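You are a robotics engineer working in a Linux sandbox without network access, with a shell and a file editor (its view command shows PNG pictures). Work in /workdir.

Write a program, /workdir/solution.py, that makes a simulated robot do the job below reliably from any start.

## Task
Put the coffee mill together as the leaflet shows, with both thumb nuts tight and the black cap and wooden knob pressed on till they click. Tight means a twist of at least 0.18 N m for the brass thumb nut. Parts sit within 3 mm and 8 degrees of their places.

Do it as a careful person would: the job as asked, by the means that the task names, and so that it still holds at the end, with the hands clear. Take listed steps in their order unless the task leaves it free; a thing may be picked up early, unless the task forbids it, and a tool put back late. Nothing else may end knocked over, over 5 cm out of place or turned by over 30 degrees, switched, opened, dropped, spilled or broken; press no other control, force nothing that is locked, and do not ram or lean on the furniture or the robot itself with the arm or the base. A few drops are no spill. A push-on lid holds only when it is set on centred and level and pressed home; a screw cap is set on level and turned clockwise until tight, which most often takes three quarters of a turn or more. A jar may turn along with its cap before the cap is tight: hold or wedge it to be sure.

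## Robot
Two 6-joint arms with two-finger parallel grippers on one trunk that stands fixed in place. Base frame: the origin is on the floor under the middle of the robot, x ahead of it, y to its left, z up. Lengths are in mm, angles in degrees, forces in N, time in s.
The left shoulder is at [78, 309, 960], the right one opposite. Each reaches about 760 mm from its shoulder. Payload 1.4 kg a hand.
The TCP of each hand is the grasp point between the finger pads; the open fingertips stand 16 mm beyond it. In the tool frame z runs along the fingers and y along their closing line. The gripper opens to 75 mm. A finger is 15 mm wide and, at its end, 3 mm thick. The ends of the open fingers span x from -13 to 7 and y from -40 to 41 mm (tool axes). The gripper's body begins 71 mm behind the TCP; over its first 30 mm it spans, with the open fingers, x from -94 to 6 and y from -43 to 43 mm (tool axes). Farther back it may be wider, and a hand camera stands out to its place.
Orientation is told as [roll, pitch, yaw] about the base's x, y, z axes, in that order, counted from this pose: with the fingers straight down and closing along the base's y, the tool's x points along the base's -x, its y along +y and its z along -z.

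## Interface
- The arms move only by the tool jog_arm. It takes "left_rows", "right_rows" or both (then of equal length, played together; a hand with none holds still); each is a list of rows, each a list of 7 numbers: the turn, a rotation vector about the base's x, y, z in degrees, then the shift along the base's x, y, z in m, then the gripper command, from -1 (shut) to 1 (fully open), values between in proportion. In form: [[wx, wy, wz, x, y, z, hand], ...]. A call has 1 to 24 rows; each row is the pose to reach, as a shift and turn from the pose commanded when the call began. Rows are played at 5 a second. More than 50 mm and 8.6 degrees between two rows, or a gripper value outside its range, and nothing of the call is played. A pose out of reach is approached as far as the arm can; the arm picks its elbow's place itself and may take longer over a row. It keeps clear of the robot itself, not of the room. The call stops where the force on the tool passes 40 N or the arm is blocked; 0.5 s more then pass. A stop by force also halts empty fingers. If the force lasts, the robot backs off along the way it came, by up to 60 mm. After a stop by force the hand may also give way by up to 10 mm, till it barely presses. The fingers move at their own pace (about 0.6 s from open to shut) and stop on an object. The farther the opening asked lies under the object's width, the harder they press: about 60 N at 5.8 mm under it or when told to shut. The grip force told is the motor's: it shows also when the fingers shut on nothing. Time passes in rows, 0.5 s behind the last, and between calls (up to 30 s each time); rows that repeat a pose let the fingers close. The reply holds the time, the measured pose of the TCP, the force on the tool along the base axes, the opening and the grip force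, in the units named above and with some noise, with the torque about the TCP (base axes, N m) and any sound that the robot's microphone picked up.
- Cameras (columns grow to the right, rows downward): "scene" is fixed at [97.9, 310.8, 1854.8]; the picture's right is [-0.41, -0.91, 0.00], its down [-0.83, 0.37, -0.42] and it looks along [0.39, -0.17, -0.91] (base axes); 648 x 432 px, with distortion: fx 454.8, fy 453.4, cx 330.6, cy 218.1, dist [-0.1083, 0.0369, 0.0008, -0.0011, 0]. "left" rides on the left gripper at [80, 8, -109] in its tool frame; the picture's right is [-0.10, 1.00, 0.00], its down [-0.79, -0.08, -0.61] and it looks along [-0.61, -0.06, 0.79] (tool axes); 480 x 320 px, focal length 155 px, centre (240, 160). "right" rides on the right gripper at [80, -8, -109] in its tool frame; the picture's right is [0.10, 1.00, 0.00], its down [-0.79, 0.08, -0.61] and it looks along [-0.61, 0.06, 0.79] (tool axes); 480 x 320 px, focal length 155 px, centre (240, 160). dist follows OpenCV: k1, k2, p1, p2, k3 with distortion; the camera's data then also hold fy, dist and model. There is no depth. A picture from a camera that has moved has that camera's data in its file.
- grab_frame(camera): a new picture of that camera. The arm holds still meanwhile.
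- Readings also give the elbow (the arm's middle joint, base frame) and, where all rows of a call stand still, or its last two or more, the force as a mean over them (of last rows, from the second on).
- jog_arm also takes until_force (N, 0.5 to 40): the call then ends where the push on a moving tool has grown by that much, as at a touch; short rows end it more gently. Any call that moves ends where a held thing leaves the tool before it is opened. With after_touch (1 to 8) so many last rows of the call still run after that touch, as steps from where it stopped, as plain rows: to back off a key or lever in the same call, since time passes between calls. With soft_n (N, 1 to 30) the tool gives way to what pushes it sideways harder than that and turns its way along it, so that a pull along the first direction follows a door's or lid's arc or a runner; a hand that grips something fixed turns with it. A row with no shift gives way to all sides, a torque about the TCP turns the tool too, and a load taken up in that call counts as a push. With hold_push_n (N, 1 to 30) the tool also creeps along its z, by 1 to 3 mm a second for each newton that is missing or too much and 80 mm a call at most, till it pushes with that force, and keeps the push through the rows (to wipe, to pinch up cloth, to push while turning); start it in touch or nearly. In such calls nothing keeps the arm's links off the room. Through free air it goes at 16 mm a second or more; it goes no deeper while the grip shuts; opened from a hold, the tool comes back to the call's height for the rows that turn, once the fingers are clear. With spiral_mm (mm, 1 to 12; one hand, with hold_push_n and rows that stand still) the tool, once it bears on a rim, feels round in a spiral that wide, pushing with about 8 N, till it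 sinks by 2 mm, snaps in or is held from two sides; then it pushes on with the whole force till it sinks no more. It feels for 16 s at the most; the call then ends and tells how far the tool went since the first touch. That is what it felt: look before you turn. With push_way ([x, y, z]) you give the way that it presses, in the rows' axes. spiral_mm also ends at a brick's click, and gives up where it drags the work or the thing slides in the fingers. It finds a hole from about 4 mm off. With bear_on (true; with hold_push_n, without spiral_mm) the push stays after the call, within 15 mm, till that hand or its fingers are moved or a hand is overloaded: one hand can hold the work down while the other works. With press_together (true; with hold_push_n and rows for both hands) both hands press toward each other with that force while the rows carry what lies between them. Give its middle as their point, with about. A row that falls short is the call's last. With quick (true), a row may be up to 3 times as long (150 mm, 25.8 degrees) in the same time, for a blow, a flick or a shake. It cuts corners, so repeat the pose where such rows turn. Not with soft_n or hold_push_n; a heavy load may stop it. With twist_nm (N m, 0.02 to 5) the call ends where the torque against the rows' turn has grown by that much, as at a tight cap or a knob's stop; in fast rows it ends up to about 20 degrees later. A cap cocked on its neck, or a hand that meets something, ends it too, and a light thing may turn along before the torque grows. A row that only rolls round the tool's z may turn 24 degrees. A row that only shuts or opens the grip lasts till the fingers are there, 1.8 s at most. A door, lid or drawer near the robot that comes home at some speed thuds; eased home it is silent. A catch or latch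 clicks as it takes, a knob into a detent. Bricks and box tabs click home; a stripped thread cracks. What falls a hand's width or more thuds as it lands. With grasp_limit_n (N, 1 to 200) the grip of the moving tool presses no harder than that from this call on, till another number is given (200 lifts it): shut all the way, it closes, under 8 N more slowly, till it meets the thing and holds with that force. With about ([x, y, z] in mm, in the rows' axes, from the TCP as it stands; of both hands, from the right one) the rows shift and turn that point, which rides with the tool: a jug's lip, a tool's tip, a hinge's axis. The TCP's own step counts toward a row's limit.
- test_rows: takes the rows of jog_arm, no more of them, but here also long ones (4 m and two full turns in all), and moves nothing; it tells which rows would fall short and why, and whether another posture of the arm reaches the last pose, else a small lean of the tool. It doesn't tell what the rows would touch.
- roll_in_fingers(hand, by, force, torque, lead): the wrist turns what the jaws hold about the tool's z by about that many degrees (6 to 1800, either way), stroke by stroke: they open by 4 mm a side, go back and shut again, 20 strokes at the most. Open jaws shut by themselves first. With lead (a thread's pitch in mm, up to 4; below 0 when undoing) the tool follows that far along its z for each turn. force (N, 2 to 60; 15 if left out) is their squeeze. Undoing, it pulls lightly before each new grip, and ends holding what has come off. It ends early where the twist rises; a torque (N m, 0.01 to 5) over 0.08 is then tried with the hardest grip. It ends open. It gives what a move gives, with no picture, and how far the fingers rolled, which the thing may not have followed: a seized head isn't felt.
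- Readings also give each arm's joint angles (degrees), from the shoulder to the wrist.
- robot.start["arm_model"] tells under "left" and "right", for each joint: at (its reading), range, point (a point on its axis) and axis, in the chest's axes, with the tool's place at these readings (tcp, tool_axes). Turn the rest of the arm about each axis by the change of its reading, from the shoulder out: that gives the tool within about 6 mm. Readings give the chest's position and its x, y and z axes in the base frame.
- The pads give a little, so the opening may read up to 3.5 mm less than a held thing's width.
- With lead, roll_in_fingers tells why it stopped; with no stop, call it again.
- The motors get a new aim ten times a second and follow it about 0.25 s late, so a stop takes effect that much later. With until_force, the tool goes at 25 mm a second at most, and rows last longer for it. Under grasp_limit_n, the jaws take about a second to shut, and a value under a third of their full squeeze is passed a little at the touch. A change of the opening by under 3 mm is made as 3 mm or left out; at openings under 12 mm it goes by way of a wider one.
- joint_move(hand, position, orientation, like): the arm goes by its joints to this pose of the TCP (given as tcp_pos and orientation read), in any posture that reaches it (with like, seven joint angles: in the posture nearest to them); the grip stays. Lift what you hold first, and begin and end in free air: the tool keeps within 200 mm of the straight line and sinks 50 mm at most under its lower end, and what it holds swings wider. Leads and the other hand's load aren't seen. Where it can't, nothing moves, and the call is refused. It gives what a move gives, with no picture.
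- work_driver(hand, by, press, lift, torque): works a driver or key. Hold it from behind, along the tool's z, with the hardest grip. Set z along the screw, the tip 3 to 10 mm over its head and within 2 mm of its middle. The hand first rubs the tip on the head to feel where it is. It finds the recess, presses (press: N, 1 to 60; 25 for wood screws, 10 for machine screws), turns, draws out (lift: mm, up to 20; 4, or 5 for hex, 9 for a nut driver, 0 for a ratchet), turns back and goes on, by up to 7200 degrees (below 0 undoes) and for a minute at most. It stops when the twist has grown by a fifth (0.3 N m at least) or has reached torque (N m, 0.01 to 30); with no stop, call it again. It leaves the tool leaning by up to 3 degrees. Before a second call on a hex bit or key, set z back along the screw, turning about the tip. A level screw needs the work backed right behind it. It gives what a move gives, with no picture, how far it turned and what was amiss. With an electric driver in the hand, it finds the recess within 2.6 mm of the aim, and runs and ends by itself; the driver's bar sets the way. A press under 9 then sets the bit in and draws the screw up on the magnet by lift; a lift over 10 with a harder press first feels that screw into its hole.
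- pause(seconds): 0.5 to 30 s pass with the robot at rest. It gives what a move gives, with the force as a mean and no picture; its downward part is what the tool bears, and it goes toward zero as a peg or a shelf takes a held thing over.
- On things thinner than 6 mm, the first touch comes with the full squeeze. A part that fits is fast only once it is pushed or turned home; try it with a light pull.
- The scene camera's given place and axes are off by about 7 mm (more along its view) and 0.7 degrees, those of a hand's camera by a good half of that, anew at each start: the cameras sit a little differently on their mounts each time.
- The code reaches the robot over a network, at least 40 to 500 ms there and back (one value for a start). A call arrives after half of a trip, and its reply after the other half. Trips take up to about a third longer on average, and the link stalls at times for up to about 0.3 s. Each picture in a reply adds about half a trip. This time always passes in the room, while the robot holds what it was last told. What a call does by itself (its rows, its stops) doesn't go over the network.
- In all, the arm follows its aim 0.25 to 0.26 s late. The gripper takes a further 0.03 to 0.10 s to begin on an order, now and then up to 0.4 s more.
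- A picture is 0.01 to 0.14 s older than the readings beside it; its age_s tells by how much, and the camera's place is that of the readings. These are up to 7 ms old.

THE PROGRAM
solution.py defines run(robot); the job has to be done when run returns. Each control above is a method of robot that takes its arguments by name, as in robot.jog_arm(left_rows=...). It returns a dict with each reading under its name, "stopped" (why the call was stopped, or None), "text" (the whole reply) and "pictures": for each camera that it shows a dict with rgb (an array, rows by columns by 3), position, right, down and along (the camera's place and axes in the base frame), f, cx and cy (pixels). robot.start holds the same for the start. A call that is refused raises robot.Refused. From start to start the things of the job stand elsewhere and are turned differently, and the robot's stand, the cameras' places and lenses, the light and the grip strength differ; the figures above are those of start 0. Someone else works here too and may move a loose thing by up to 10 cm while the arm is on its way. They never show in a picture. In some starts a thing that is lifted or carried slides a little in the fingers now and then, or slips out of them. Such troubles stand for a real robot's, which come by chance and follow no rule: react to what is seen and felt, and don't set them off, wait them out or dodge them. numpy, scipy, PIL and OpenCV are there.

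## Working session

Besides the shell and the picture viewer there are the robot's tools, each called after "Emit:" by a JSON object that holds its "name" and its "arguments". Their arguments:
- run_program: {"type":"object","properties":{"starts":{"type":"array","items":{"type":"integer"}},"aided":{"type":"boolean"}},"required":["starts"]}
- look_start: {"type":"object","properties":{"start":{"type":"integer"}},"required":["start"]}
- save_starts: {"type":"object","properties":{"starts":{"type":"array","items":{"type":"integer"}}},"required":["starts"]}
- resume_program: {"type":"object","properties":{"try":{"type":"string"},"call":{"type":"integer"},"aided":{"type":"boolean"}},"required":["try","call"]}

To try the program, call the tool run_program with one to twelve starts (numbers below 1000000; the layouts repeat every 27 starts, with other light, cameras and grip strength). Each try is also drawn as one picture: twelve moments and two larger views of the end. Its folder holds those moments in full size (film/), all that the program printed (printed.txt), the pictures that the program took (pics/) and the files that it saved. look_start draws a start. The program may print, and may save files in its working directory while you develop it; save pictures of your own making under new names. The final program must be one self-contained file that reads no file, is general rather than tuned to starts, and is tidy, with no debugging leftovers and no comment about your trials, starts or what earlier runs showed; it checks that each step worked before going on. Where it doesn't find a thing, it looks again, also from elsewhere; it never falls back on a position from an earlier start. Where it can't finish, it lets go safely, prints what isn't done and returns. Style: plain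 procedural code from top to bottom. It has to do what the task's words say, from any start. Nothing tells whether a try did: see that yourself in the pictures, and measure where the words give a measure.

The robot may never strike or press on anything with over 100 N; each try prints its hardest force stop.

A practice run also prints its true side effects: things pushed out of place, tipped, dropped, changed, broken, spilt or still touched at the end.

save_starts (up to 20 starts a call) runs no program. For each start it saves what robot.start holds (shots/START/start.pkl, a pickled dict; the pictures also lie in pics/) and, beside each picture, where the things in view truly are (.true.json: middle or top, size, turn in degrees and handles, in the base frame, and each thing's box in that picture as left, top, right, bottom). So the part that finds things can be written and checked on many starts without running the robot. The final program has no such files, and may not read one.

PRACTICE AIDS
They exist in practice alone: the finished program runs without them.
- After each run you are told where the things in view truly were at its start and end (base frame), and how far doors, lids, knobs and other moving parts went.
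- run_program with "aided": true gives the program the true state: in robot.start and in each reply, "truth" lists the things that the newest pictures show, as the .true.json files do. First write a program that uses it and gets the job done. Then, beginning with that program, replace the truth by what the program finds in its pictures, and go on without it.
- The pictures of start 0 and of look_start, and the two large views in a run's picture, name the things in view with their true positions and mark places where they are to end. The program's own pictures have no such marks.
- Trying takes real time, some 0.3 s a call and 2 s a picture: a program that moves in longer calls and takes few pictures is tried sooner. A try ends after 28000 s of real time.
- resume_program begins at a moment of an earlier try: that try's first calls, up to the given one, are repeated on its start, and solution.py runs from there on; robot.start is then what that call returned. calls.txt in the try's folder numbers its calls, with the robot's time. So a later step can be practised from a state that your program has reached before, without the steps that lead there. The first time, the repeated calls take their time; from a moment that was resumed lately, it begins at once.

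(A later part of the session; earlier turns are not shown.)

```bash
cd /workdir && cat src/d_vision.py src/e_survey.py
```

```text
# ---------------------------------------------------------------- pictures

# Corners of one finger in the tool frame: its outer edge, the far edge of its pad, and its root.
FINGER_OUTER = np.array([(7.5, 1.9, 14.4), (7.4, 7.2, -13.4), (8.2, 21.9, -50.4)])
FINGER_INNER = np.array([(-2, 0, 15.1), (-15.6, 0, 0.3), (-40.4, 0, -38.4)])
FINGER_ROOT = np.array([(7.5, 0, -65), (8.5, 26, -65), (-88, 0, -65), (-88, 16, -65)])
TONES = np.array([[0.3, 0.6, 0.1], [1.2, -1.2, 0], [0.4, 0.4, -0.8]], np.float32).T
EDGE_STEP = 0.08
SIZE_DOUBT = 0.7  # Rounded, mirroring edges make a part's size in a picture a poor guide to its distance.


def project(view, points):
    local = (points - view.T[:3, 3]) @ view.T[:3, :3]
    return view.f * local[..., :2] / np.maximum(local[..., 2:], 1e-3) + view.centre


def sample(image, pixels):
    flat = np.clip(pixels, -9, 9999).reshape(-1, 2).astype(np.float32)
    padded = np.vstack([flat, np.zeros((1000 - len(flat) % 1000, 2), np.float32)])
    values = cv2.remap(image, padded.reshape(-1, 1000, 2), None, cv2.INTER_LINEAR, borderMode=cv2.BORDER_REPLICATE)
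    return values.reshape(len(padded), -1)[:len(flat)].reshape(pixels.shape[:-1] + image.shape[2:])


def camera_mount(hand, cal):
    """The camera's pose in the tool frame; calibration turns it about the fingertips."""
    return pose(turn(cal[15:18])) @ world.arm[hand].mount


def mask_hands(view):
    """Mark the pixels that show either hand, and the picture's border."""
    mask = np.zeros(view.tone.shape[:2], np.uint8)
    for hand, arm in world.arm.items():
        own = hand == view.hand
        T = view.T @ inverse(camera_mount(hand, arm.cal)) if own else tool(hand)
        tip = np.vstack([FINGER_OUTER[:2], FINGER_INNER[:2], (7.5, 0, 15.5), (7.5, 0, -13.4)])
        shaft = np.vstack([FINGER_OUTER[1:], FINGER_INNER[1:], FINGER_ROOT[:2], tip[-1]])
        root = np.vstack([FINGER_OUTER[2], FINGER_INNER[2], FINGER_ROOT])
        hulls = [(h + [0, arm.width / 2, 0]) * [1, side, 1] for h in (tip, shaft, root) for side in (1, -1)]
        hulls += [grid((-94, 8), (-45, 45), (-63, -100)), grid((-74, -14), (-30, 30), (-100, -150))]
        for hull in hulls:
            corners = apply(T, hull)
            if ((corners - view.T[:3, 3]) @ view.T[:3, 2]).min() > 5:
                rim = cv2.convexHull(project(view, corners).round().astype(np.int32))
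                cv2.fillConvexPoly(mask, rim, 1)
                cv2.polylines(mask, [rim], True, 1, 4 if own else 7)
    mask[:2] = mask[-2:] = mask[:, :2] = mask[:, -2:] = 1
    view.mask = mask.astype(np.float32)


def place_camera(view):
    cal = world.arm[view.hand].cal
    view.T = view.expected = true_pose(view.hand, cal, view.q, view.slack) @ camera_mount(view.hand, cal)


def camera_pose(picture):
    R = np.c_[picture["right"], picture["down"], picture["along"]]
    return pose(Rotation.from_matrix(R).as_matrix(), picture["position"])


def look(hand):
    """A hand camera's picture as log brightness, redness and yellowness, with its gradients."""
    arm, picture = world.arm[hand], world.robot.grab_frame(camera=hand)["pictures"][hand]
    light = cv2.GaussianBlur(picture["rgb"].astype(np.float32), (0, 0), 0.5) + 25
    tone = np.log(light) @ TONES
    gx, gy = (cv2.Sobel(tone, cv2.CV_32F, dx, 1 - dx) / 5 for dx in (1, 0))
    view = Record(hand=hand, f=picture["f"], centre=np.array([picture["cx"], picture["cy"]]) - 0.5,
                  light=light, tone=tone, slopes=np.dstack([(gx * gx).sum(2), (gx * gy).sum(2), (gy * gy).sum(2)]),
                  q=joints(hand, camera_pose(picture) @ inverse(arm.told_mount)), slack=arm.slack.copy(),
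                  doubt=0.6, body=None)
    place_camera(view)
    mask_hands(view)
    return view


# ---------------------------------------------------------------- fitting outlines to pictures

def in_picture(view, edges):
    """Edge samples in base axes with their pixels, their normals there and their weights."""
    points = edges[:, :3]
    pixels = project(view, points)
    along = project(view, points + edges[:, 3:]) - pixels
    return Record(points=points, pixels=pixels, normals=unit(along)[:, ::-1] * [1, -1],
                  weights=np.minimum(np.linalg.norm(along, axis=1) / 3, 1))


def visible_edges(view, item, among=None, masked=True):
    """The item's edge samples that neither it, the other things nor the hands hide."""
    eye = view.T[:3, 3]
    edges = outline(item.shape, apply(inverse(item.T), eye))
    edges = np.c_[apply(item.T, edges[:, :3]), edges[:, 3:] @ item.T[:3, :3].T]
    edges = edges[(edges[:, :3] - eye) @ view.T[:3, 2] > 15]
    if masked:
        edges = edges[sample(view.mask, project(view, edges[:, :3])) == 0]
    others = [t for t in (world.things.values() if among is None else among) if t.name != item.name]
    for other in [item] + others:
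        edges = edges[~hidden_by(other, edges[:, :3], eye)]
    return in_picture(view, edges)


def best_views(views, item, count):
    return sorted(views, key=lambda view: -visible_edges(view, item).weights.sum())[:count]


def match(view, pixels, normals, reach):
    """Offset along each normal to the likeliest edge within reach, and how clear that edge is."""
    s = np.arange(-reach - 1.5, reach + 1.6, 0.5)
    across, along = pixels[:, None] + s[:, None] * normals[:, None], (normals[:, ::-1] * [1, -1])[:, None]
    profile = sum(sample(view.light, across + k * along) for k in (-1, 0, 1))
    slope = np.linalg.norm((profile[:, 3:] - profile[:, :-3]) @ TONES, axis=2)
    contrast = ((np.log(profile[:, 4:-1] / profile[:, 1:-4]) @ TONES) ** 2).sum(2)
    before, peak, after = slope[:, :-2], slope[:, 1:-1], slope[:, 2:]
    offset = s[1:-4] + 0.75 + np.clip(0.25 * (before - after) / np.minimum(before - 2 * peak + after, -1e-6), -1, 1)
    clear = np.where((peak >= before) & (peak > after), contrast / (contrast + EDGE_STEP ** 2), 0)
    best = np.arange(len(pixels)), np.argmax(clear / (1 + (2 * offset / reach) ** 2), 1)
    return offset[best], clear[best]


def edge_terms(view, edges, points, pivot, reach):
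    """Normal equations for a nudge of the points about pivot, and the weight of matched edges."""
    offset, clear = match(view, project(view, points), edges.normals, reach)
    local = (points - view.T[:3, 3]) @ view.T[:3, :3]
    depth = -(edges.normals * local[:, :2]).sum(1) / local[:, 2]
    G = (np.c_[edges.normals, depth] * view.f / local[:, 2:]) @ view.T[:3, :3].T
    J = np.c_[np.radians(np.cross(points - pivot, G)), G]
    weights = edges.weights * clear / (1 + (4 * offset / reach) ** 2)
    weighted = J.T * weights / (reach / 3) ** 2
    return weighted @ J, weighted @ offset, weights.sum()


def firmness(turn_spread, shift_spread):
    return np.diag(np.r_[np.ones(3) / turn_spread, np.ones(3) / shift_spread] ** 2)


def lever(origin, T):
    """The matrix that turns a nudge of origin into the nudge of T that goes with it."""
    matrix = np.eye(6)
    matrix[3:, :3] = np.radians(np.cross(np.eye(3), T[:3, 3] - origin[:3, 3])).T
    return matrix


def fit(views, item, prior, reaches=(4, 3, 3, 2, 2, 2), expected=None, among=None):
    """Move the item till its edges lie on the pictures'; prior is its firmness at the expected pose.

    Sets item.score, the share of its edges that were found, and item.seen, their number.
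    """
    expected = item.T if expected is None else expected
    doubts, offsets = np.zeros((len(views), 6, 6)), np.zeros((len(views), 6, 1))
    if item.kind not in ("body", "table", "leaflet"):  # Each view may show a part a little off its place.
        for doubt, view in zip(doubts, views):
            ray = (item.T[:3, 3] - view.T[:3, 3]) * SIZE_DOUBT / np.ptp(item.shape.edges[:, 1])
            doubt[3:, 3:] = np.outer(ray, ray) + view.doubt ** 2 * np.eye(3)
    for k, reach in enumerate(reaches):
        if k % 3 == 0:
            start, seen = item.T, [visible_edges(view, item, among) for view in views]
        H, b, found = map(np.array, zip(*[
            edge_terms(view, edges, apply(item.T @ inverse(start), edges.points) + offset, item.T[:3, 3], reach)
            for view, edges, offset in zip(views, seen, offsets[:, 3:, 0])]))
        trust = inverse(np.eye(6) + H @ doubts)
        H, b = trust @ H, trust @ (b[..., None] + H @ offsets)
        step = np.linalg.solve(H.sum(0) + prior, b.sum(0)[:, 0] - prior @ difference(item.T, expected))
        item.T, offsets = nudged(item.T, step), doubts @ (b - H @ step[:, None])
    item.seen, item.firm = sum(edges.weights.sum() for edges in seen), H.sum(0)
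    item.score = found.sum() / (item.seen + 3)
    return item.score


def edge_response(view, pixels, normals):
    xx, xy, yy = np.moveaxis(sample(view.slopes, pixels), -1, 0)
    across = xx * normals[:, 0] ** 2 + 2 * xy * normals[:, 0] * normals[:, 1] + yy * normals[:, 1] ** 2
    return np.maximum(3 * across - 2 * (xx + yy), 0) / (xx + yy + EDGE_STEP ** 2)


def sweep(views, item, moves, among=()):
    """How well the item's edges meet the pictures' after each of many moves."""
    found, total = np.zeros(len(moves)), np.full(len(moves), 5.0)
    for view in views:
        edges = visible_edges(view, item, among, masked=False)
        few = slice(None, None, len(edges.points) // 150 + 1)
        pixels = project(view, apply(moves, edges.points[few]))
        weights = (1 - sample(view.mask, pixels)) * edges.weights[few] * few.step
        found += (edge_response(view, pixels, edges.normals[few]) * weights).sum(1)
        total += 0.75 * weights.sum(1) + 0.25 * edges.weights.sum()
    return found / total


def search(views, item, prior, span, step, tries=3):
    """Fit the item from the best few places within span (x, y, z) of where it is expected."""
    expected = item.T
    shifts = grid(*[step * np.arange(-int(s / step), int(s / step) + 1) for s in span])
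    scores, results = sweep(views, item, shift(shifts)), []
    for k in range(tries + 1):
        best = shifts[np.argmax(scores)] * (k < tries)
        scores[np.linalg.norm(shifts - best, axis=1) < 2.5 * step] = -1
        item.T = shift(best) @ expected
        fit(views, item, prior, expected=expected)
        results.append(dict(vars(item)))
    vars(item).update(max(results, key=lambda r: r["score"]))
    return item.score


def best_fit(views, item, poses, shifts, prior):
    """A copy of the item, fitted from the best few of the poses, each at the best of the shifts."""
    guesses = [thing(item.name, item.kind, T) for T in poses]
    for guess in guesses:
        scores = sweep(views, guess, shift(shifts))
        guess.T, guess.score = shift(shifts[scores.argmax()]) @ guess.T, scores.max()
    return max(sorted(guesses, key=lambda g: -g.score)[:3], key=lambda g: fit(views, g, prior))


def anchor(view):
    """Correct a view's camera pose by the edges of the mill as far as it stands."""
    seen = [vars(visible_edges(view, item)) for item in world.things.values() if item.state == "fitted"]
    edges = Record(**{key: np.concatenate([e[key] for e in seen]) for key in seen[0]})
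    shifts = grid(*[np.arange(-6, 6.1)] * 2) @ view.T[:3, :2].T
    scores = edge_response(view, project(view, edges.points - shifts[:, None]), edges.normals) @ edges.weights
    view.T, prior = shift(shifts[np.argmax(scores - 0.2 * (shifts ** 2).sum(1))]) @ view.T, firmness(0.4, 2)
    for reach in (5, 4, 4, 3, 3, 2, 2, 2):
        H, b, found = edge_terms(view, edges, edges.points, view.T[:3, 3], reach)
        view.T = nudged(view.T, -np.linalg.solve(H + prior, b + prior @ difference(view.T, view.expected)))
    view.score, view.doubt = found / (edges.weights.sum() + 3), 0.15
    return view


# ---------------------------------------------------------------- calibration

def calibrate_mount(hand, views, widths):
    """Find where the camera sits on the hand from the outline of the fingers."""
    arm, seen = world.arm[hand], []
    for view, width in zip(views, widths):
        lines = [(c + [0, width / 2, 0]) * [1, s, 1] for c in (FINGER_OUTER, FINGER_INNER) for s in (1, -1)]
        camera = Record(**{**vars(view), "T": arm.told_mount})
        seen.append((camera, in_picture(camera, np.vstack([line(a, b) for c in lines for a, b in zip(c, c[1:])]))))
    shifts = grid(*[np.arange(-12, 12.1, 1.5)] * 3)
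    offset = shifts[np.argmax(sum(edge_response(v, project(v, e.points + shifts[:, None]), e.normals) @ e.weights
                                  for v, e in seen))]
    for reach in (3, 3, 2, 2, 2, 2):
        H, b, _ = map(sum, zip(*[edge_terms(v, e, e.points + offset, 0, reach) for v, e in seen]))
        offset = offset + np.linalg.solve(H[3:, 3:] + np.eye(3), b[3:])
    arm.mount = shift(-offset) @ arm.told_mount


def sight_body(view, guess, tries):
    """Find the body near a guess in a view whose camera pose is still unsure; sets view.body."""
    middle = apply(guess, SHAPES["body"].middle)
    ray = middle - view.T[:3, 3]
    side = unit(np.cross(ray, UP))
    shifts = grid(*[np.arange(-8, 9)] * 2) @ [side, unit(np.cross(ray, side))] * np.linalg.norm(ray) / 120
    guesses = []
    for spread in np.linspace(0, 1.3, tries):
        change = pose(turn(chance.normal(0, [2, 2, 5]) * spread), middle + ray * chance.normal(0, 0.07) * spread)
        seen = thing("body", "body", change @ shift(-middle) @ guess)
        scores = sweep([view], seen, shift(shifts))
        seen.T, seen.score = shift(shifts[np.argmax(scores)]) @ seen.T, scores.max()
        guesses.append(seen)
    seen = max(sorted(guesses, key=lambda g: -g.score)[:2 + tries // 10],
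               key=lambda g: fit([view], g, firmness(5, 40), (4, 4, 3, 3, 3, 2, 2, 2, 2)))
    view.body = seen if seen.score > 0.38 and seen.seen > 150 else None


def calibrate_arms(views):
    """Fit both arms' error models and the body's place to the views in which the body was found."""
    n, terms = len(CAL_MEAN), {}
    for view in views:
        if view.body and view.body.score > 0.75 * np.median(
                [v.body.score for v in views if v.body and v.hand == view.hand]):
            swung = lever(view.body.T, view.T)
            spread = swung @ inverse(view.body.firm + 1e-3 * np.eye(6)) @ swung.T + inverse(firmness(0.12, 0.5))
            terms.setdefault(view.hand, []).append(
                (view.q, view.slack, inverse(view.body.T) @ view.T, np.linalg.cholesky(inverse(spread))))
    terms = {hand: [np.array(column) for column in zip(*rows)] for hand, rows in terms.items()}

    def unpack(x):
        cals = {hand: CAL_MEAN + CAL_SPREAD * x[k * n:(k + 1) * n] for k, hand in enumerate(HANDS)}
        return cals, pose(about(2, x[-1]), [10 * x[-3], 10 * x[-2], TABLE])

    def residuals(x):
        (cals, T), misses = unpack(x), [x[:2 * n]]
        for hand, (q, slack, cameras, scale) in terms.items():
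            miss = difference(T @ cameras, true_pose(hand, cals[hand], q, slack) @ camera_mount(hand, cals[hand]))
            misses.append(np.einsum("ni,nij->nj", miss, scale).ravel())
        return np.concatenate(misses)

    start = np.r_[np.zeros(2 * n), np.median([v.body.T[:2, 3] for v in views if v.body], 0) / 10, 0]
    cals, T = unpack(least_squares(residuals, start, loss="soft_l1", f_scale=2, max_nfev=25, ftol=1e-4).x)
    world.things["body"] = thing("body", "body", T, "fitted")
    for hand in HANDS:
        world.arm[hand].cal = cals[hand]
    for view in views:
        before = view.T
        place_camera(view)
        if view.body:
            view.body.T = view.T @ inverse(before) @ view.body.T


def start_up(robot):
    world.robot, world.things, world.arm, world.heard = robot, {}, {}, ""
    world.room = {"chest": block(np.eye(4), -100, 160, -450, 450, 825, 893),
                  "shoulders": block(np.eye(4), -100, 105, -360, 360, 893, 1020)}
    for hand in HANDS:
        T = read_pose(robot.start, hand)
        mount = inverse(T) @ camera_pose(robot.start["pictures"][hand])
        world.arm[hand] = Record(q=joints(hand, T), slack=np.zeros(6), cal=CAL_MEAN, drag=DRAG_MEAN,
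                                 drag_doubt=np.diag(DRAG_SPREAD ** 2), pulse=np.zeros((2, 6)), told_mount=mount,
                                 mount=mount, opening=75.0, load=None)
    take_readings(robot.start)
    hold_still()


# ---------------------------------------------------------------- survey

def first_views(hand):
    """Look out from close to the trunk; learn the camera's mount and the table's colour, and find the body."""
    arm, side, views, widths = world.arm[hand], 1 if hand == "left" else -1, [], []
    for azimuth, radius, tilt, arm.opening in ((20, 250, 18, 75), (-8, 250, 24, 30), (-30, 270, 32, 60)):
        place = SHOULDER[hand] + about(2, azimuth * side) @ [radius, 0, 35]
        travel(hand, pose(pointing(0.7 * azimuth * side, tilt), place))
        views.append(look(hand))
        widths.append(arm.width)
    park(hand)
    calibrate_mount(hand, views, widths)
    for view, arm.width in zip(views, widths):
        place_camera(view)
        mask_hands(view)
    pixels = project(views[1], grid(np.arange(330, 560, 12), np.arange(-300, 400, 12), [TABLE]))
    arm.table_tone = np.median(sample(views[1].tone, pixels[sample(views[1].mask, pixels) == 0]), 0)
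    inside = grid(np.linspace(-45, 45, 5), np.linspace(-90, 90, 11), np.linspace(5, 72, 4))
    places = grid(np.arange(300, 850, 8), np.arange(-250, 400, 8), [TABLE])
    for view in views:
        d = view.tone - arm.table_tone
        m = (d[..., 1] > 0.06) & (d[..., 1] < 0.33) & (d[..., 0] < 0.03) & (d[..., 2] < d[..., 1] - 0.08)
        cover = sample(np.where(view.mask > 0, np.float32(0.3), m), project(view, places[:, None] + inside)).mean(1)
        if cover.max() > 0.6:
            sight_body(view, shift(places[np.argmax(cover)]), 50)
    return views


def find_furniture(views):
    body = world.things["body"]
    world.table = thing("table", "table", body.T)
    search(views, world.table, firmness(np.array([0.01, 0.01, 1]), np.array([30, 30, 0.01])), (40, 60, 0), 4)
    world.drawer_lane = block(body.T, -165, -50, -42, 42, 0, 60)
    world.room["wall"] = block(world.table.T, 146, 300, -900, 900, 0, 700)
    leaflets = [thing("leaflet", "leaflet", body.T @ pose(about(2, yaw) @ about(1, 15), [0, 360, 0]), "fixed")
                for yaw in range(-12, 13, 4)]
    prior = firmness(np.array([0.3, 0.3, 3]), np.array([200, 200, 1]))
    views = best_views(views, leaflets[3], 6)
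    world.things["leaflet"] = max(leaflets, key=lambda item: search(views, item, prior, (130, 180, 0), 5, 1))


def behind_leaflet(points):
    local = apply(inverse(world.things["leaflet"].T), points)
    return (local[:, 0] > 0) & (np.abs(local[:, 1]) < 210)


def high_poses(hand, n=900):
    """Random poses that keep well clear of everything."""
    azimuth, radius, height, tilt, side, roll = chance.uniform(
        (-65, 150, -45, -20, -25, -100), (65, 620, 50, 55, 25, 100), (n, 6)).T
    T = pose(pointing(azimuth, tilt) @ about(0, side) @ about(2, roll),
             SHOULDER[hand] + about(2, azimuth)[:, :, 0] * radius[:, None] + np.outer(height, UP))
    T = T[joint_room(hand, T) > 6]
    return T[clearance(hand, T, world.arm[hand].opening) > 35]


def sharpness(view, cameras, points):
    """How well each of the camera poses would show each point, from 0 to 1."""
    local = apply(inverse(cameras), points)
    free = sample(view.mask, project(Record(**{**vars(view), "T": np.eye(4)}), local)) == 0
    for k, camera in enumerate(cameras):
        free[k] &= ~hidden_by(world.things["body"], points, camera[:3, 3])
    return free * np.minimum(1, (220 / np.linalg.norm(local, axis=2)) ** 2)


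def more_views(views, count, focus, calibrating=False):
    """Add views of what has been seen least, chiefly around focus; for calibrating, of the body from new postures."""
    body = world.things["body"]
    cells = apply(world.table.T, grid(np.arange(-235, 130, 25), np.arange(-575, 590, 25), [10]))
    cells = cells[~behind_leaflet(cells) & (distance_to(body, cells) > 15)]
    weights = np.where(distance_to(focus, cells) < 90, 3 if focus is body else 30, 1)
    corners = apply(body.T, grid((-60, 60), (-100, 0, 100), [BODY_TOP + 2]))
    world.room["unknown"] = block(world.table.T, -260, 150, -900, 900, 0, 140)
    for hand in HANDS:
        T, sample_view = high_poses(hand), look(hand)
        cameras = T @ camera_mount(hand, world.arm[hand].cal)
        shown = sharpness(sample_view, cameras, cells)
        body_shown = np.sqrt(sharpness(sample_view, cameras, corners)).mean(1)
        for _ in range(count):
            cover = sum(sharpness(v, v.T[None], cells)[0] for v in views)
            gain = (np.exp(-cover) - np.exp(-cover - shown)) @ weights
            if calibrating:
                postures = [sample_view.q] + [v.q for v in views if v.hand == hand]
                gain += 3 * body_shown ** 2 * np.linalg.norm(joints(hand, T)[:, None] - postures, axis=2).min(1) ** 0.5
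            travel(hand, *T[np.argsort(-gain)])
            views.append(look(hand))
            if calibrating:
                sight_body(views[-1], body.T, 12)
                calibrate_arms(views)
        park(hand)
    del world.room["unknown"]
```

```bash
cd /workdir && cat src/f_find.py src/g_plan.py
```

```text
# ---------------------------------------------------------------- finding the parts

RED, BRASS, BEECH, GREY, PLAIN, UNSEEN = range(6)
COLOURS = {"lid": RED, "hopper": GREY, "drawer": BEECH, "crank": GREY, "dial": BRASS, "ring": GREY,
           "knob": BEECH, "spindle": GREY, "cap": GREY, "left nut": BRASS, "right nut": BRASS, "bush": BRASS}
LAYERS, CELL = (3, 9, 15, 24, 34), 4.0


def colour_labels(view):
    """The colour of each pixel; grey counts only in front of the table, as wall and leaflet are grey too."""
    _, red, yellow = np.moveaxis(view.tone - world.arm[view.hand].table_tone, -1, 0)
    red = red - 0.6 * yellow
    grey = (yellow < -0.045) & (np.abs(red) < 0.06)
    over_table = np.zeros(grey.shape, np.uint8)
    for value, item in ((1, world.table), (0, world.things["leaflet"])):
        points = points_of(item)
        points = points[(points - view.T[:3, 3]) @ view.T[:3, 2] > 10]
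        if len(points):
            cv2.fillConvexPoly(over_table, cv2.convexHull(project(view, points).astype(np.int32)), value)
    unseen = (view.mask > 0) | grey & (cv2.erode(over_table, np.ones((9, 9))) == 0)
    return np.select([unseen, grey, red > 0.3, (yellow > 0.14) & (red < 0.03), (red > 0.028) & (red < 0.15)],
                     [UNSEEN, GREY, RED, BRASS, BEECH], PLAIN)


def colour_shares(views, points):
    """For each point and colour, the share of the views that show that colour there."""
    votes = np.zeros((len(points), UNSEEN + 1))
    for view in views:
        eye, labels = view.T[:3, 3], colour_labels(view)
        column, row = np.clip(project(view, points).round(), 0, np.array(labels.shape[::-1]) - 1).astype(int).T
        seen = np.flatnonzero(labels[row, column] != UNSEEN)
        seen = seen[~hidden_by(world.things["body"], points[seen], eye)]
        votes[seen, labels[row[seen], column[seen]]] += (250 / np.linalg.norm(points[seen] - eye, axis=1)) ** 3
    return votes / (votes.sum(1, keepdims=True) + 0.05)


def on_table(turn_spread, shift_spread):
    return firmness(np.array([0.01, 0.01, turn_spread]), np.array([shift_spread, shift_spread, 0.3]))


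def colour_cover(item, shares):
    """For each cell of the table, how well a colour fills the item there and stays out of its surroundings."""
    reach = int((item.shape.radius + np.linalg.norm(item.shape.middle[:2])) / CELL) + 3
    around = grid(LAYERS, *[CELL * np.arange(-reach, reach + 1)] * 2)[:, [1, 2, 0]]
    gap = distance_to(item, around).reshape(len(LAYERS), 2 * reach + 1, -1)
    shell = (gap.min(0) > 4) & (gap.min(0) < 12) & (gap < 12)
    pattern = np.float32((gap < 0) / (gap < 0).sum() - shell / shell.sum())
    return sum(cv2.filter2D(s, -1, p, borderType=cv2.BORDER_CONSTANT) for s, p in zip(shares, pattern)).ravel()


def edge_cover(views, item, places):
    """For each cell of the table, how well the item's outline there meets the pictures' edges."""
    cover, tiles = np.zeros(len(places)), (places // 100 + 0.5) * [100, 100, 0]
    for tile in np.unique(tiles, axis=0):
        there, inside = thing(item.name, item.kind, world.table.T @ shift(tile) @ item.T), (tiles == tile).all(1)
        moves = world.table.T @ shift(places[inside]) @ item.T @ inverse(there.T)
        cover[inside] = sweep(best_views(views, there, 4), there, moves)
    return cover


def gap_around(part):
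    """Distance from a part to the nearest other thing."""
    return min(distance_to(item, points_of(part)[::4]).min() for item in world.things.values() if item.name != part.name)


def likeliest(views, name, shares, places, fallen):
    """The part where its colour and its outline agree best with the views."""
    kind, options = name.split()[-1], []
    poses = resting_poses(kind, LEANS[kind][:None if fallen else 1])
    covers = np.array([colour_cover(thing(name, kind, T), shares) for T in poses])
    if kind == "spindle":  # It mirrors its surroundings, so its colour tells little.
        covers = covers / 4 + [1.5 * edge_cover(views, thing(name, kind, T), places) for T in poses]
    span = 4 + 0.15 * SHAPES[kind].radius
    shifts = grid(*[np.arange(-span, span, 2.5)] * 2, [0])
    while len(options) < 4 and covers.max() > max([0.15] + [2 * p.evidence - 1 for p in options]):
        near = np.linalg.norm(places - places[covers.max(0).argmax()], axis=1) < 35
        guesses = []
        for T, cover in zip(poses, covers[:, near]):
            if cover.max() > 0.8 * covers.max():
                part = thing(name, kind, world.table.T @ shift(places[near][cover.argmax()]) @ T)
                chosen = guesses[0].views if guesses else best_views(views, part, 4)
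                scores = sweep(chosen, part, shift(shifts))
                part.T = shift(shifts[scores.argmax()]) @ part.T
                guesses.append(Record(part=part, views=chosen, cover=cover.max(), score=scores.max()))
        guesses = sorted(guesses, key=lambda g: -g.score)[:4]
        for g in guesses:
            fit(g.views, g.part, on_table(8, 8))
            g.part.evidence = (g.cover / 2 + g.part.score) * (g.part.seen > 25 and gap_around(g.part) > -3)
        options.append(max((g.part for g in guesses), key=lambda p: p.evidence))
        covers[:, near] = 0
    return max(options, key=lambda p: p.evidence, default=None)


def hole_evidence(views, knob):
    """Positive where the views show a dark spot at the end of the knob that is taken to be its hole."""
    evidence = 0.0
    for view in views:
        eye = apply(inverse(knob.T), view.T[:3, 3])
        seen = Record(**vars(knob))
        if unit(eye)[2] < -0.2 and fit([view], seen, firmness(1, 2)) > 0.15:
            hole, face = (apply(seen.T, circle(radius, [0, 0, 0])[:, :3]) for radius in (1.5, 8))
            if not sample(view.mask, project(view, face)).any() and not any(
                    hidden_by(t, face, view.T[:3, 3]).any() for t in world.things.values() if t.kind != "knob"):
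                dark, bright = (np.median(sample(view.tone, project(view, p))[:, 0]) for p in (hole, face))
                evidence += (bright - dark - 0.11) * (380 * eye[2] / (eye @ eye)) ** 2
    return evidence


def front_evidence(views, drawer):
    """How well the views show the drawer's outline, and brass where its knob is taken to be."""
    fit(best_views(views, drawer, 8), drawer, on_table(8, 8))
    knob = apply(drawer.T, grid((-62, -58), (-4, 0, 4), (18, 22, 26)))
    return drawer.score + colour_shares(views, knob)[:, BRASS].mean() / 2


def turned_round(part):
    flip = pose(about(1, 180), 2 * part.shape.middle) if part.kind == "knob" else pose(about(2, 180), [-7, 0, 0])
    return Record(**{**vars(part), "T": part.T @ flip})


def choose_end(views, part, margin=0.0):
    """The knob and the drawer look much alike from both ends; tell whether the part had to be turned round."""
    evidence, turned = {"knob": hole_evidence, "drawer": front_evidence}.get(part.kind), turned_round(part)
    wrong = evidence and evidence(views, turned) > evidence(views, Record(**vars(part))) + margin
    if wrong:
        part.T = turned.T
    return wrong


def find_parts(views, fallen):
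    """Add to the known things those of the missing parts that the views show."""
    xs, ys = np.arange(-250, 150, CELL), np.arange(-600, 600, CELL)
    places = grid(xs, ys, [0])
    floor = apply(world.table.T, places)
    shares = colour_shares(views, np.vstack([floor + z * UP for z in LAYERS]))
    shares = np.float32(np.split(shares, len(LAYERS)))
    shares[:, behind_leaflet(floor)] = 0
    known = list(world.things.values())
    for name in [name for name in COLOURS if name not in world.things]:
        while known:
            shares[:, distance_to(known.pop(), floor[:, None] + np.outer(LAYERS, UP)).min(1) < 6] = 0
        part = likeliest(views, name, shares[..., COLOURS[name]].reshape(-1, len(xs), len(ys)), places, fallen)
        if part and part.evidence > 0.53 and part.score > 0.25:
            choose_end(views, part)
            world.things[name] = part
            known.append(part)


def look_for_parts(views, focus):
    """Look from more and more places till all parts are found."""
    for _ in range(4):
        if views:
            find_parts(views, fallen=focus is not world.table)
        missing = [name for name in COLOURS if name not in world.things]
        if not missing:
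            return
        more_views(views, 3, focus)
    raise Trouble("not found: " + ", ".join(missing))


def survey():
    for hand in HANDS:
        park(hand)
    views = first_views("left") + first_views("right")
    calibrate_arms(views)
    find_furniture(views)
    more_views(views, 8, world.things["body"], calibrating=True)
    find_furniture(views)
    look_for_parts(views, world.table)


# ---------------------------------------------------------------- choosing grasps

AZIMUTHS, TILTS = np.arange(0, 360, 10), (-30, -15, 0, 10, 20, 28, 35, 42, 48, 55, 65)
FROM_ABOVE, FROM_BELOW, ALL_ROUND = range(-90, 91, 5), range(95, 270, 5), range(0, 360, 5)
ROUGH = 0.1  # The worth of a grip that serves only to move a part on the table or to set it upright.
TIPPING = (15, -15, 103, -103)  # Leans from which a part that is let go tips toward upright.


def grip(width, pad, azimuths=AZIMUTHS, tilts=TILTS, worth=1.0):
    """Rows of the width gripped, the pads' place (ahead, to the side, up), the fingers' direction and the worth."""
    return np.array([(width, *pad, azimuth, tilt, worth) for azimuth, tilt in product(azimuths, tilts)])


def rough(width, pad, tilts=TILTS, azimuths=AZIMUTHS):
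    return grip(width, pad, azimuths, tilts, ROUGH)


GRIPS = {
    "drawer": [grip(54.8, (-26, 0, 30), [0]), grip(54.8, (10, 0, 30), [180]),
               grip(10.4, (0, 41.4, 42), [90]), grip(10.4, (0, -41.4, 42), [270]),
               rough(54.8, (0, 0, 20), ALL_ROUND, [0, 180]),
               rough(3.3, (0, -37.8, 42), FROM_ABOVE[6:-6], [90]), rough(3.3, (0, 37.8, 42), FROM_ABOVE[6:-6], [270])]
    + [rough(3.2, (ahead, side, 40), TILTS, [0, 180]) for ahead, side in product((-20, 0, 20), (25.8, -25.8))],
    "ring": [grip(49.8, (0, 0, 18)), rough(49.8, (0, 0, 14), FROM_ABOVE), rough(49.8, (0, 0, 3), FROM_BELOW)],
    "spindle": [grip(11.4, (0, 0, 62)), grip(9.6, (0, 0, 102)),
                rough(11.4, (-3, 0, 45), range(40, 121, 5)), rough(11.4, (3, 0, 45), range(-120, -39, 5))],
    "hopper": [grip(27.0, (0, 0, 37), AZIMUTHS[np.abs(wrap(AZIMUTHS, 180)) <= 30], TILTS[2:-2])]
    + [grip(3.2, (0, side, 46), AZIMUTHS[np.abs(wrap(AZIMUTHS, 180)) <= 60], worth=0.11) for side in (38.3, -38.3)]
    + [rough(3.2, (0, side, 48), FROM_ABOVE, [90, 270]) for side in (38.3, -38.3)],
    "nut": [grip(29.4, (0, 0, 16)), rough(29.4, (0, 0, 14), FROM_ABOVE), rough(29.4, (0, 0, 3.5), FROM_BELOW)],
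    "bush": [grip(26.4, (0, 0, 19)), rough(26.4, (0, 0, 16), FROM_ABOVE), rough(17.8, (0, 0, 1), FROM_BELOW[4:-4])],
    "lid": [grip(29.6, (0, 0, 23)), rough(70, (0, 0, -6), FROM_BELOW[6:-6])],
    "dial": [grip(23.8, (0, 0, 21)), rough(47.4, (0, 0, 9), FROM_ABOVE), rough(47.4, (0, 0, 1), FROM_BELOW)],
    "crank": [grip(23.0, (0, 0, 18.5), AZIMUTHS[3::6]), rough(23.0, (0, 0, 17), FROM_ABOVE[6:-6], [90, 270])]
    + [rough(15.6, (ahead, 0, 11), TILTS, [0 if ahead > 0 else 180]) for ahead in (-60, -35, 35, 60)],
    "cap": [grip(25.6, (0, 0, 15.5)), rough(25.6, (0, 0, 13), FROM_ABOVE), rough(25.6, (0, 0, 4), FROM_BELOW)],
    "knob": [grip(27.8, (0, 0, 22), tilts=range(-120, 121, 10)),
             grip(27.8, (0, 0, 20), tilts=range(130, 231, 10), worth=0.5)],
}
WEIGHTS = {"drawer": 0.7, "ring": 1.1, "spindle": 1.05, "hopper": 2.3, "nut": 0.6, "bush": 0.25, "lid": 0.6,
           "dial": 1.4, "crank": 1.2, "cap": 0.15, "knob": 0.2}


def grasps(kind):
    """Tool poses in the part's frame; grasps of one family are alike but for the part's symmetry."""
    rows = np.vstack(GRIPS[kind])
    width, pad, (azimuth, tilt, worth) = rows[:, 0], rows[:, 1:4], rows[:, 4:].T
    family = np.unique(np.c_[pad, azimuth % SYMMETRY.get(kind, 10), tilt], axis=0, return_inverse=True)[1].ravel()
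    T = pose(about(2, azimuth)) @ pose(pointing(0, tilt), pad) @ shift(-PAD)
    return Record(T=T, width=width, family=family, worth=worth)


def opening_for(width):
    return min(width + 16, 75)


def ease(hand, paths, opening, ignore=()):
    """How well the arm can pass along each of the paths (n, k, 4, 4): up to 1, and below 0 where it cannot."""
    merit = np.minimum(1, (joint_room(hand, paths).min(1) - 2) / 14)
    for T in np.moveaxis(paths, 1, 0):
        able = merit > 0
        if able.any():
            gap = clearance(hand, T[able], opening, ignore=ignore, other_arm=False)
            merit[able] = np.minimum(merit[able], (gap - 6) / 8)
    return merit * (1 - np.abs(joints(hand, paths[:, 0])[:, 3:] - [40, 0, 0]).sum(1) / 400)


def grasp_ease(part, options, poses, ignore=()):
    """Ease of each grasp for each hand, with the part at each of the poses in turn."""
    merit, paths = np.full((2, len(options.T)), -1.0), poses @ options.T[:, None]
    for (k, hand), width in product(enumerate(HANDS), set(options.width)):
        chosen = (np.abs(paths[:, 0, 2, 1]) < 0.16) & (options.width == width)
        if part.kind in ("spindle", "crank"):
            centres, radii = balls(hand, options.T, width)
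            away = np.linalg.norm(centres - options.T[:, None, :3, 3], axis=2) > 55
            chosen &= ~(away & (distance_to(thing("", part.kind, np.eye(4)), centres) < radii + 1))[:, :-5].any(1)
        merit[k, chosen] = ease(hand, paths[chosen], opening_for(width), [part.name, *ignore])
    return merit


def lifting(T):
    return raised(T, np.array([0, 25, 55]))


def easiest_pick(part, without=()):
    """The ease of the easiest grasp of a part, were some other parts not there, and the balls round that hand."""
    options = grasps(part.kind)
    merit = grasp_ease(part, options, lifting(part.T), [item.name for item in without])
    k, best = np.unravel_index(merit.argmax(), merit.shape)
    centres, radii = balls(HANDS[k], lifting(part.T) @ options.T[best], opening_for(options.width[best]))
    return Record(ease=merit.max(), centres=centres, radii=radii)


def in_the_way(part):
    """The loose parts that keep the hands from a part."""
    free = easiest_pick(part, loose_parts())
    if easiest_pick(part).ease >= min(free.ease, 0.3):
        return []
    return [item for item in loose_parts() if (distance_to(item, free.centres) - free.radii).min() < 10]


def shut_in_later(part):
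    """Whether a part will be hard to get at once those before it are on the mill."""
    now, earlier = world.things, list(STEPS)[:list(STEPS).index(part.name)]
    world.things = {**now, **{name: thing(name, now[name].kind, seat_of(name), "fitted") for name in earlier}}
    later, world.things = easiest_pick(part, loose_parts()), now
    return later.ease < 0.3


def free_spots(part, count, leans):
    """Poses on the front of the table, away from everything, at which a part can be put down."""
    poses = np.array([resting_poses(part.kind, [angle])[0] for angle in leans])
    places = chance.uniform([-225, -520, 0], [-40, 520, 0], (2000, 3))
    spots = world.table.T @ pose(about(2, chance.choice(AZIMUTHS, 2000)), places) @ chance.choice(poses, 2000)
    points = apply(spots, part.shape.edges[::8, :3])
    others = [t for t in world.things.values() if t is not part] + list(world.room.values())
    others += [world.drawer_lane] * (world.things["drawer"].state != "fitted" and part.name != "drawer")
    gap = np.min([distance_to(item, points).min(1) for item in others], 0)
    edge = apply(inverse(world.table.T), points)[..., 0].min(1) + 245 - 50 * upset(part.kind, spots)
    gap = np.minimum(gap, 2 * edge)
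    return spots[np.argsort(-np.minimum(gap, 30), kind="stable")[:np.clip((gap > 18).sum(), 5, count)]]


def plan(part, poses, aside=False):
    """The first move of the easiest way to bring a part to the poses, by way of the table if need be or if aside.

    Gives the hand, the grasp's width, the tool's pose in the part's frame, the part's next pose and whether
    that is the first of the poses.
    """
    options = grasps(part.kind)
    members = options.family == np.arange(options.family.max() + 1)[:, None]

    def node(path, worth=options.worth):
        merit = np.where(members, grasp_ease(part, options, path)[:, None] * worth, -1)
        return Record(T=path[0], merit=merit.max(2).ravel(), grasp=merit.argmax(2).ravel(), worth=1.0)

    def best_next(here, nodes):
        worth = np.array([np.clip(np.minimum(here.merit, n.merit), 0, 1) * n.worth for n in nodes])
        worth *= [1 + (here.merit + n.merit) / 1e3 for n in nodes]
        k, choice = np.unravel_index(worth.argmax(), worth.shape)
        return worth.max(), nodes[k], choice

    start, goal, spots = node(lifting(part.T)), node(poses, options.worth * (options.worth > ROUGH)), []
    if aside or part.state == "loose" and best_next(start, [goal])[0] < min(start.merit.max(), goal.merit.max(), 0.6) / 2:
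        leans = LEANS[part.kind] + TIPPING if upset(part.kind, part.T) else LEANS[part.kind][:1]
        spots = [node(lifting(T)) for T in free_spots(part, 30 + 20 * len(leans), leans)]
        for spot in spots:
            spot.worth = 0.3 * best_next(spot, [goal])[0] + 1e-9
        for spot in 2 * spots:
            spot.worth = max(spot.worth, 0.3 * best_next(spot, spots)[0])
    worth, end, choice = best_next(start, [goal] * (not aside) + spots)
    if worth <= 0 or goal.merit.max() <= 0 and not aside:
        raise Trouble(f"the {part.name} or its place cannot be reached")
    grasp = options.T[start.grasp[choice]]
    return Record(hand=HANDS[choice // len(members)], width=options.width[start.grasp[choice]], grasp=grasp,
                  info="%.2g %.2f %.2f w %d lean %.0f>%.0f" % (worth, start.merit.max(), goal.merit.max(), options.width[start.grasp[choice]], lean(part.T), lean(end.T)),  #D
                  goal=end.T @ options.T[end.grasp[choice]] @ inverse(grasp), direct=end is goal)
```

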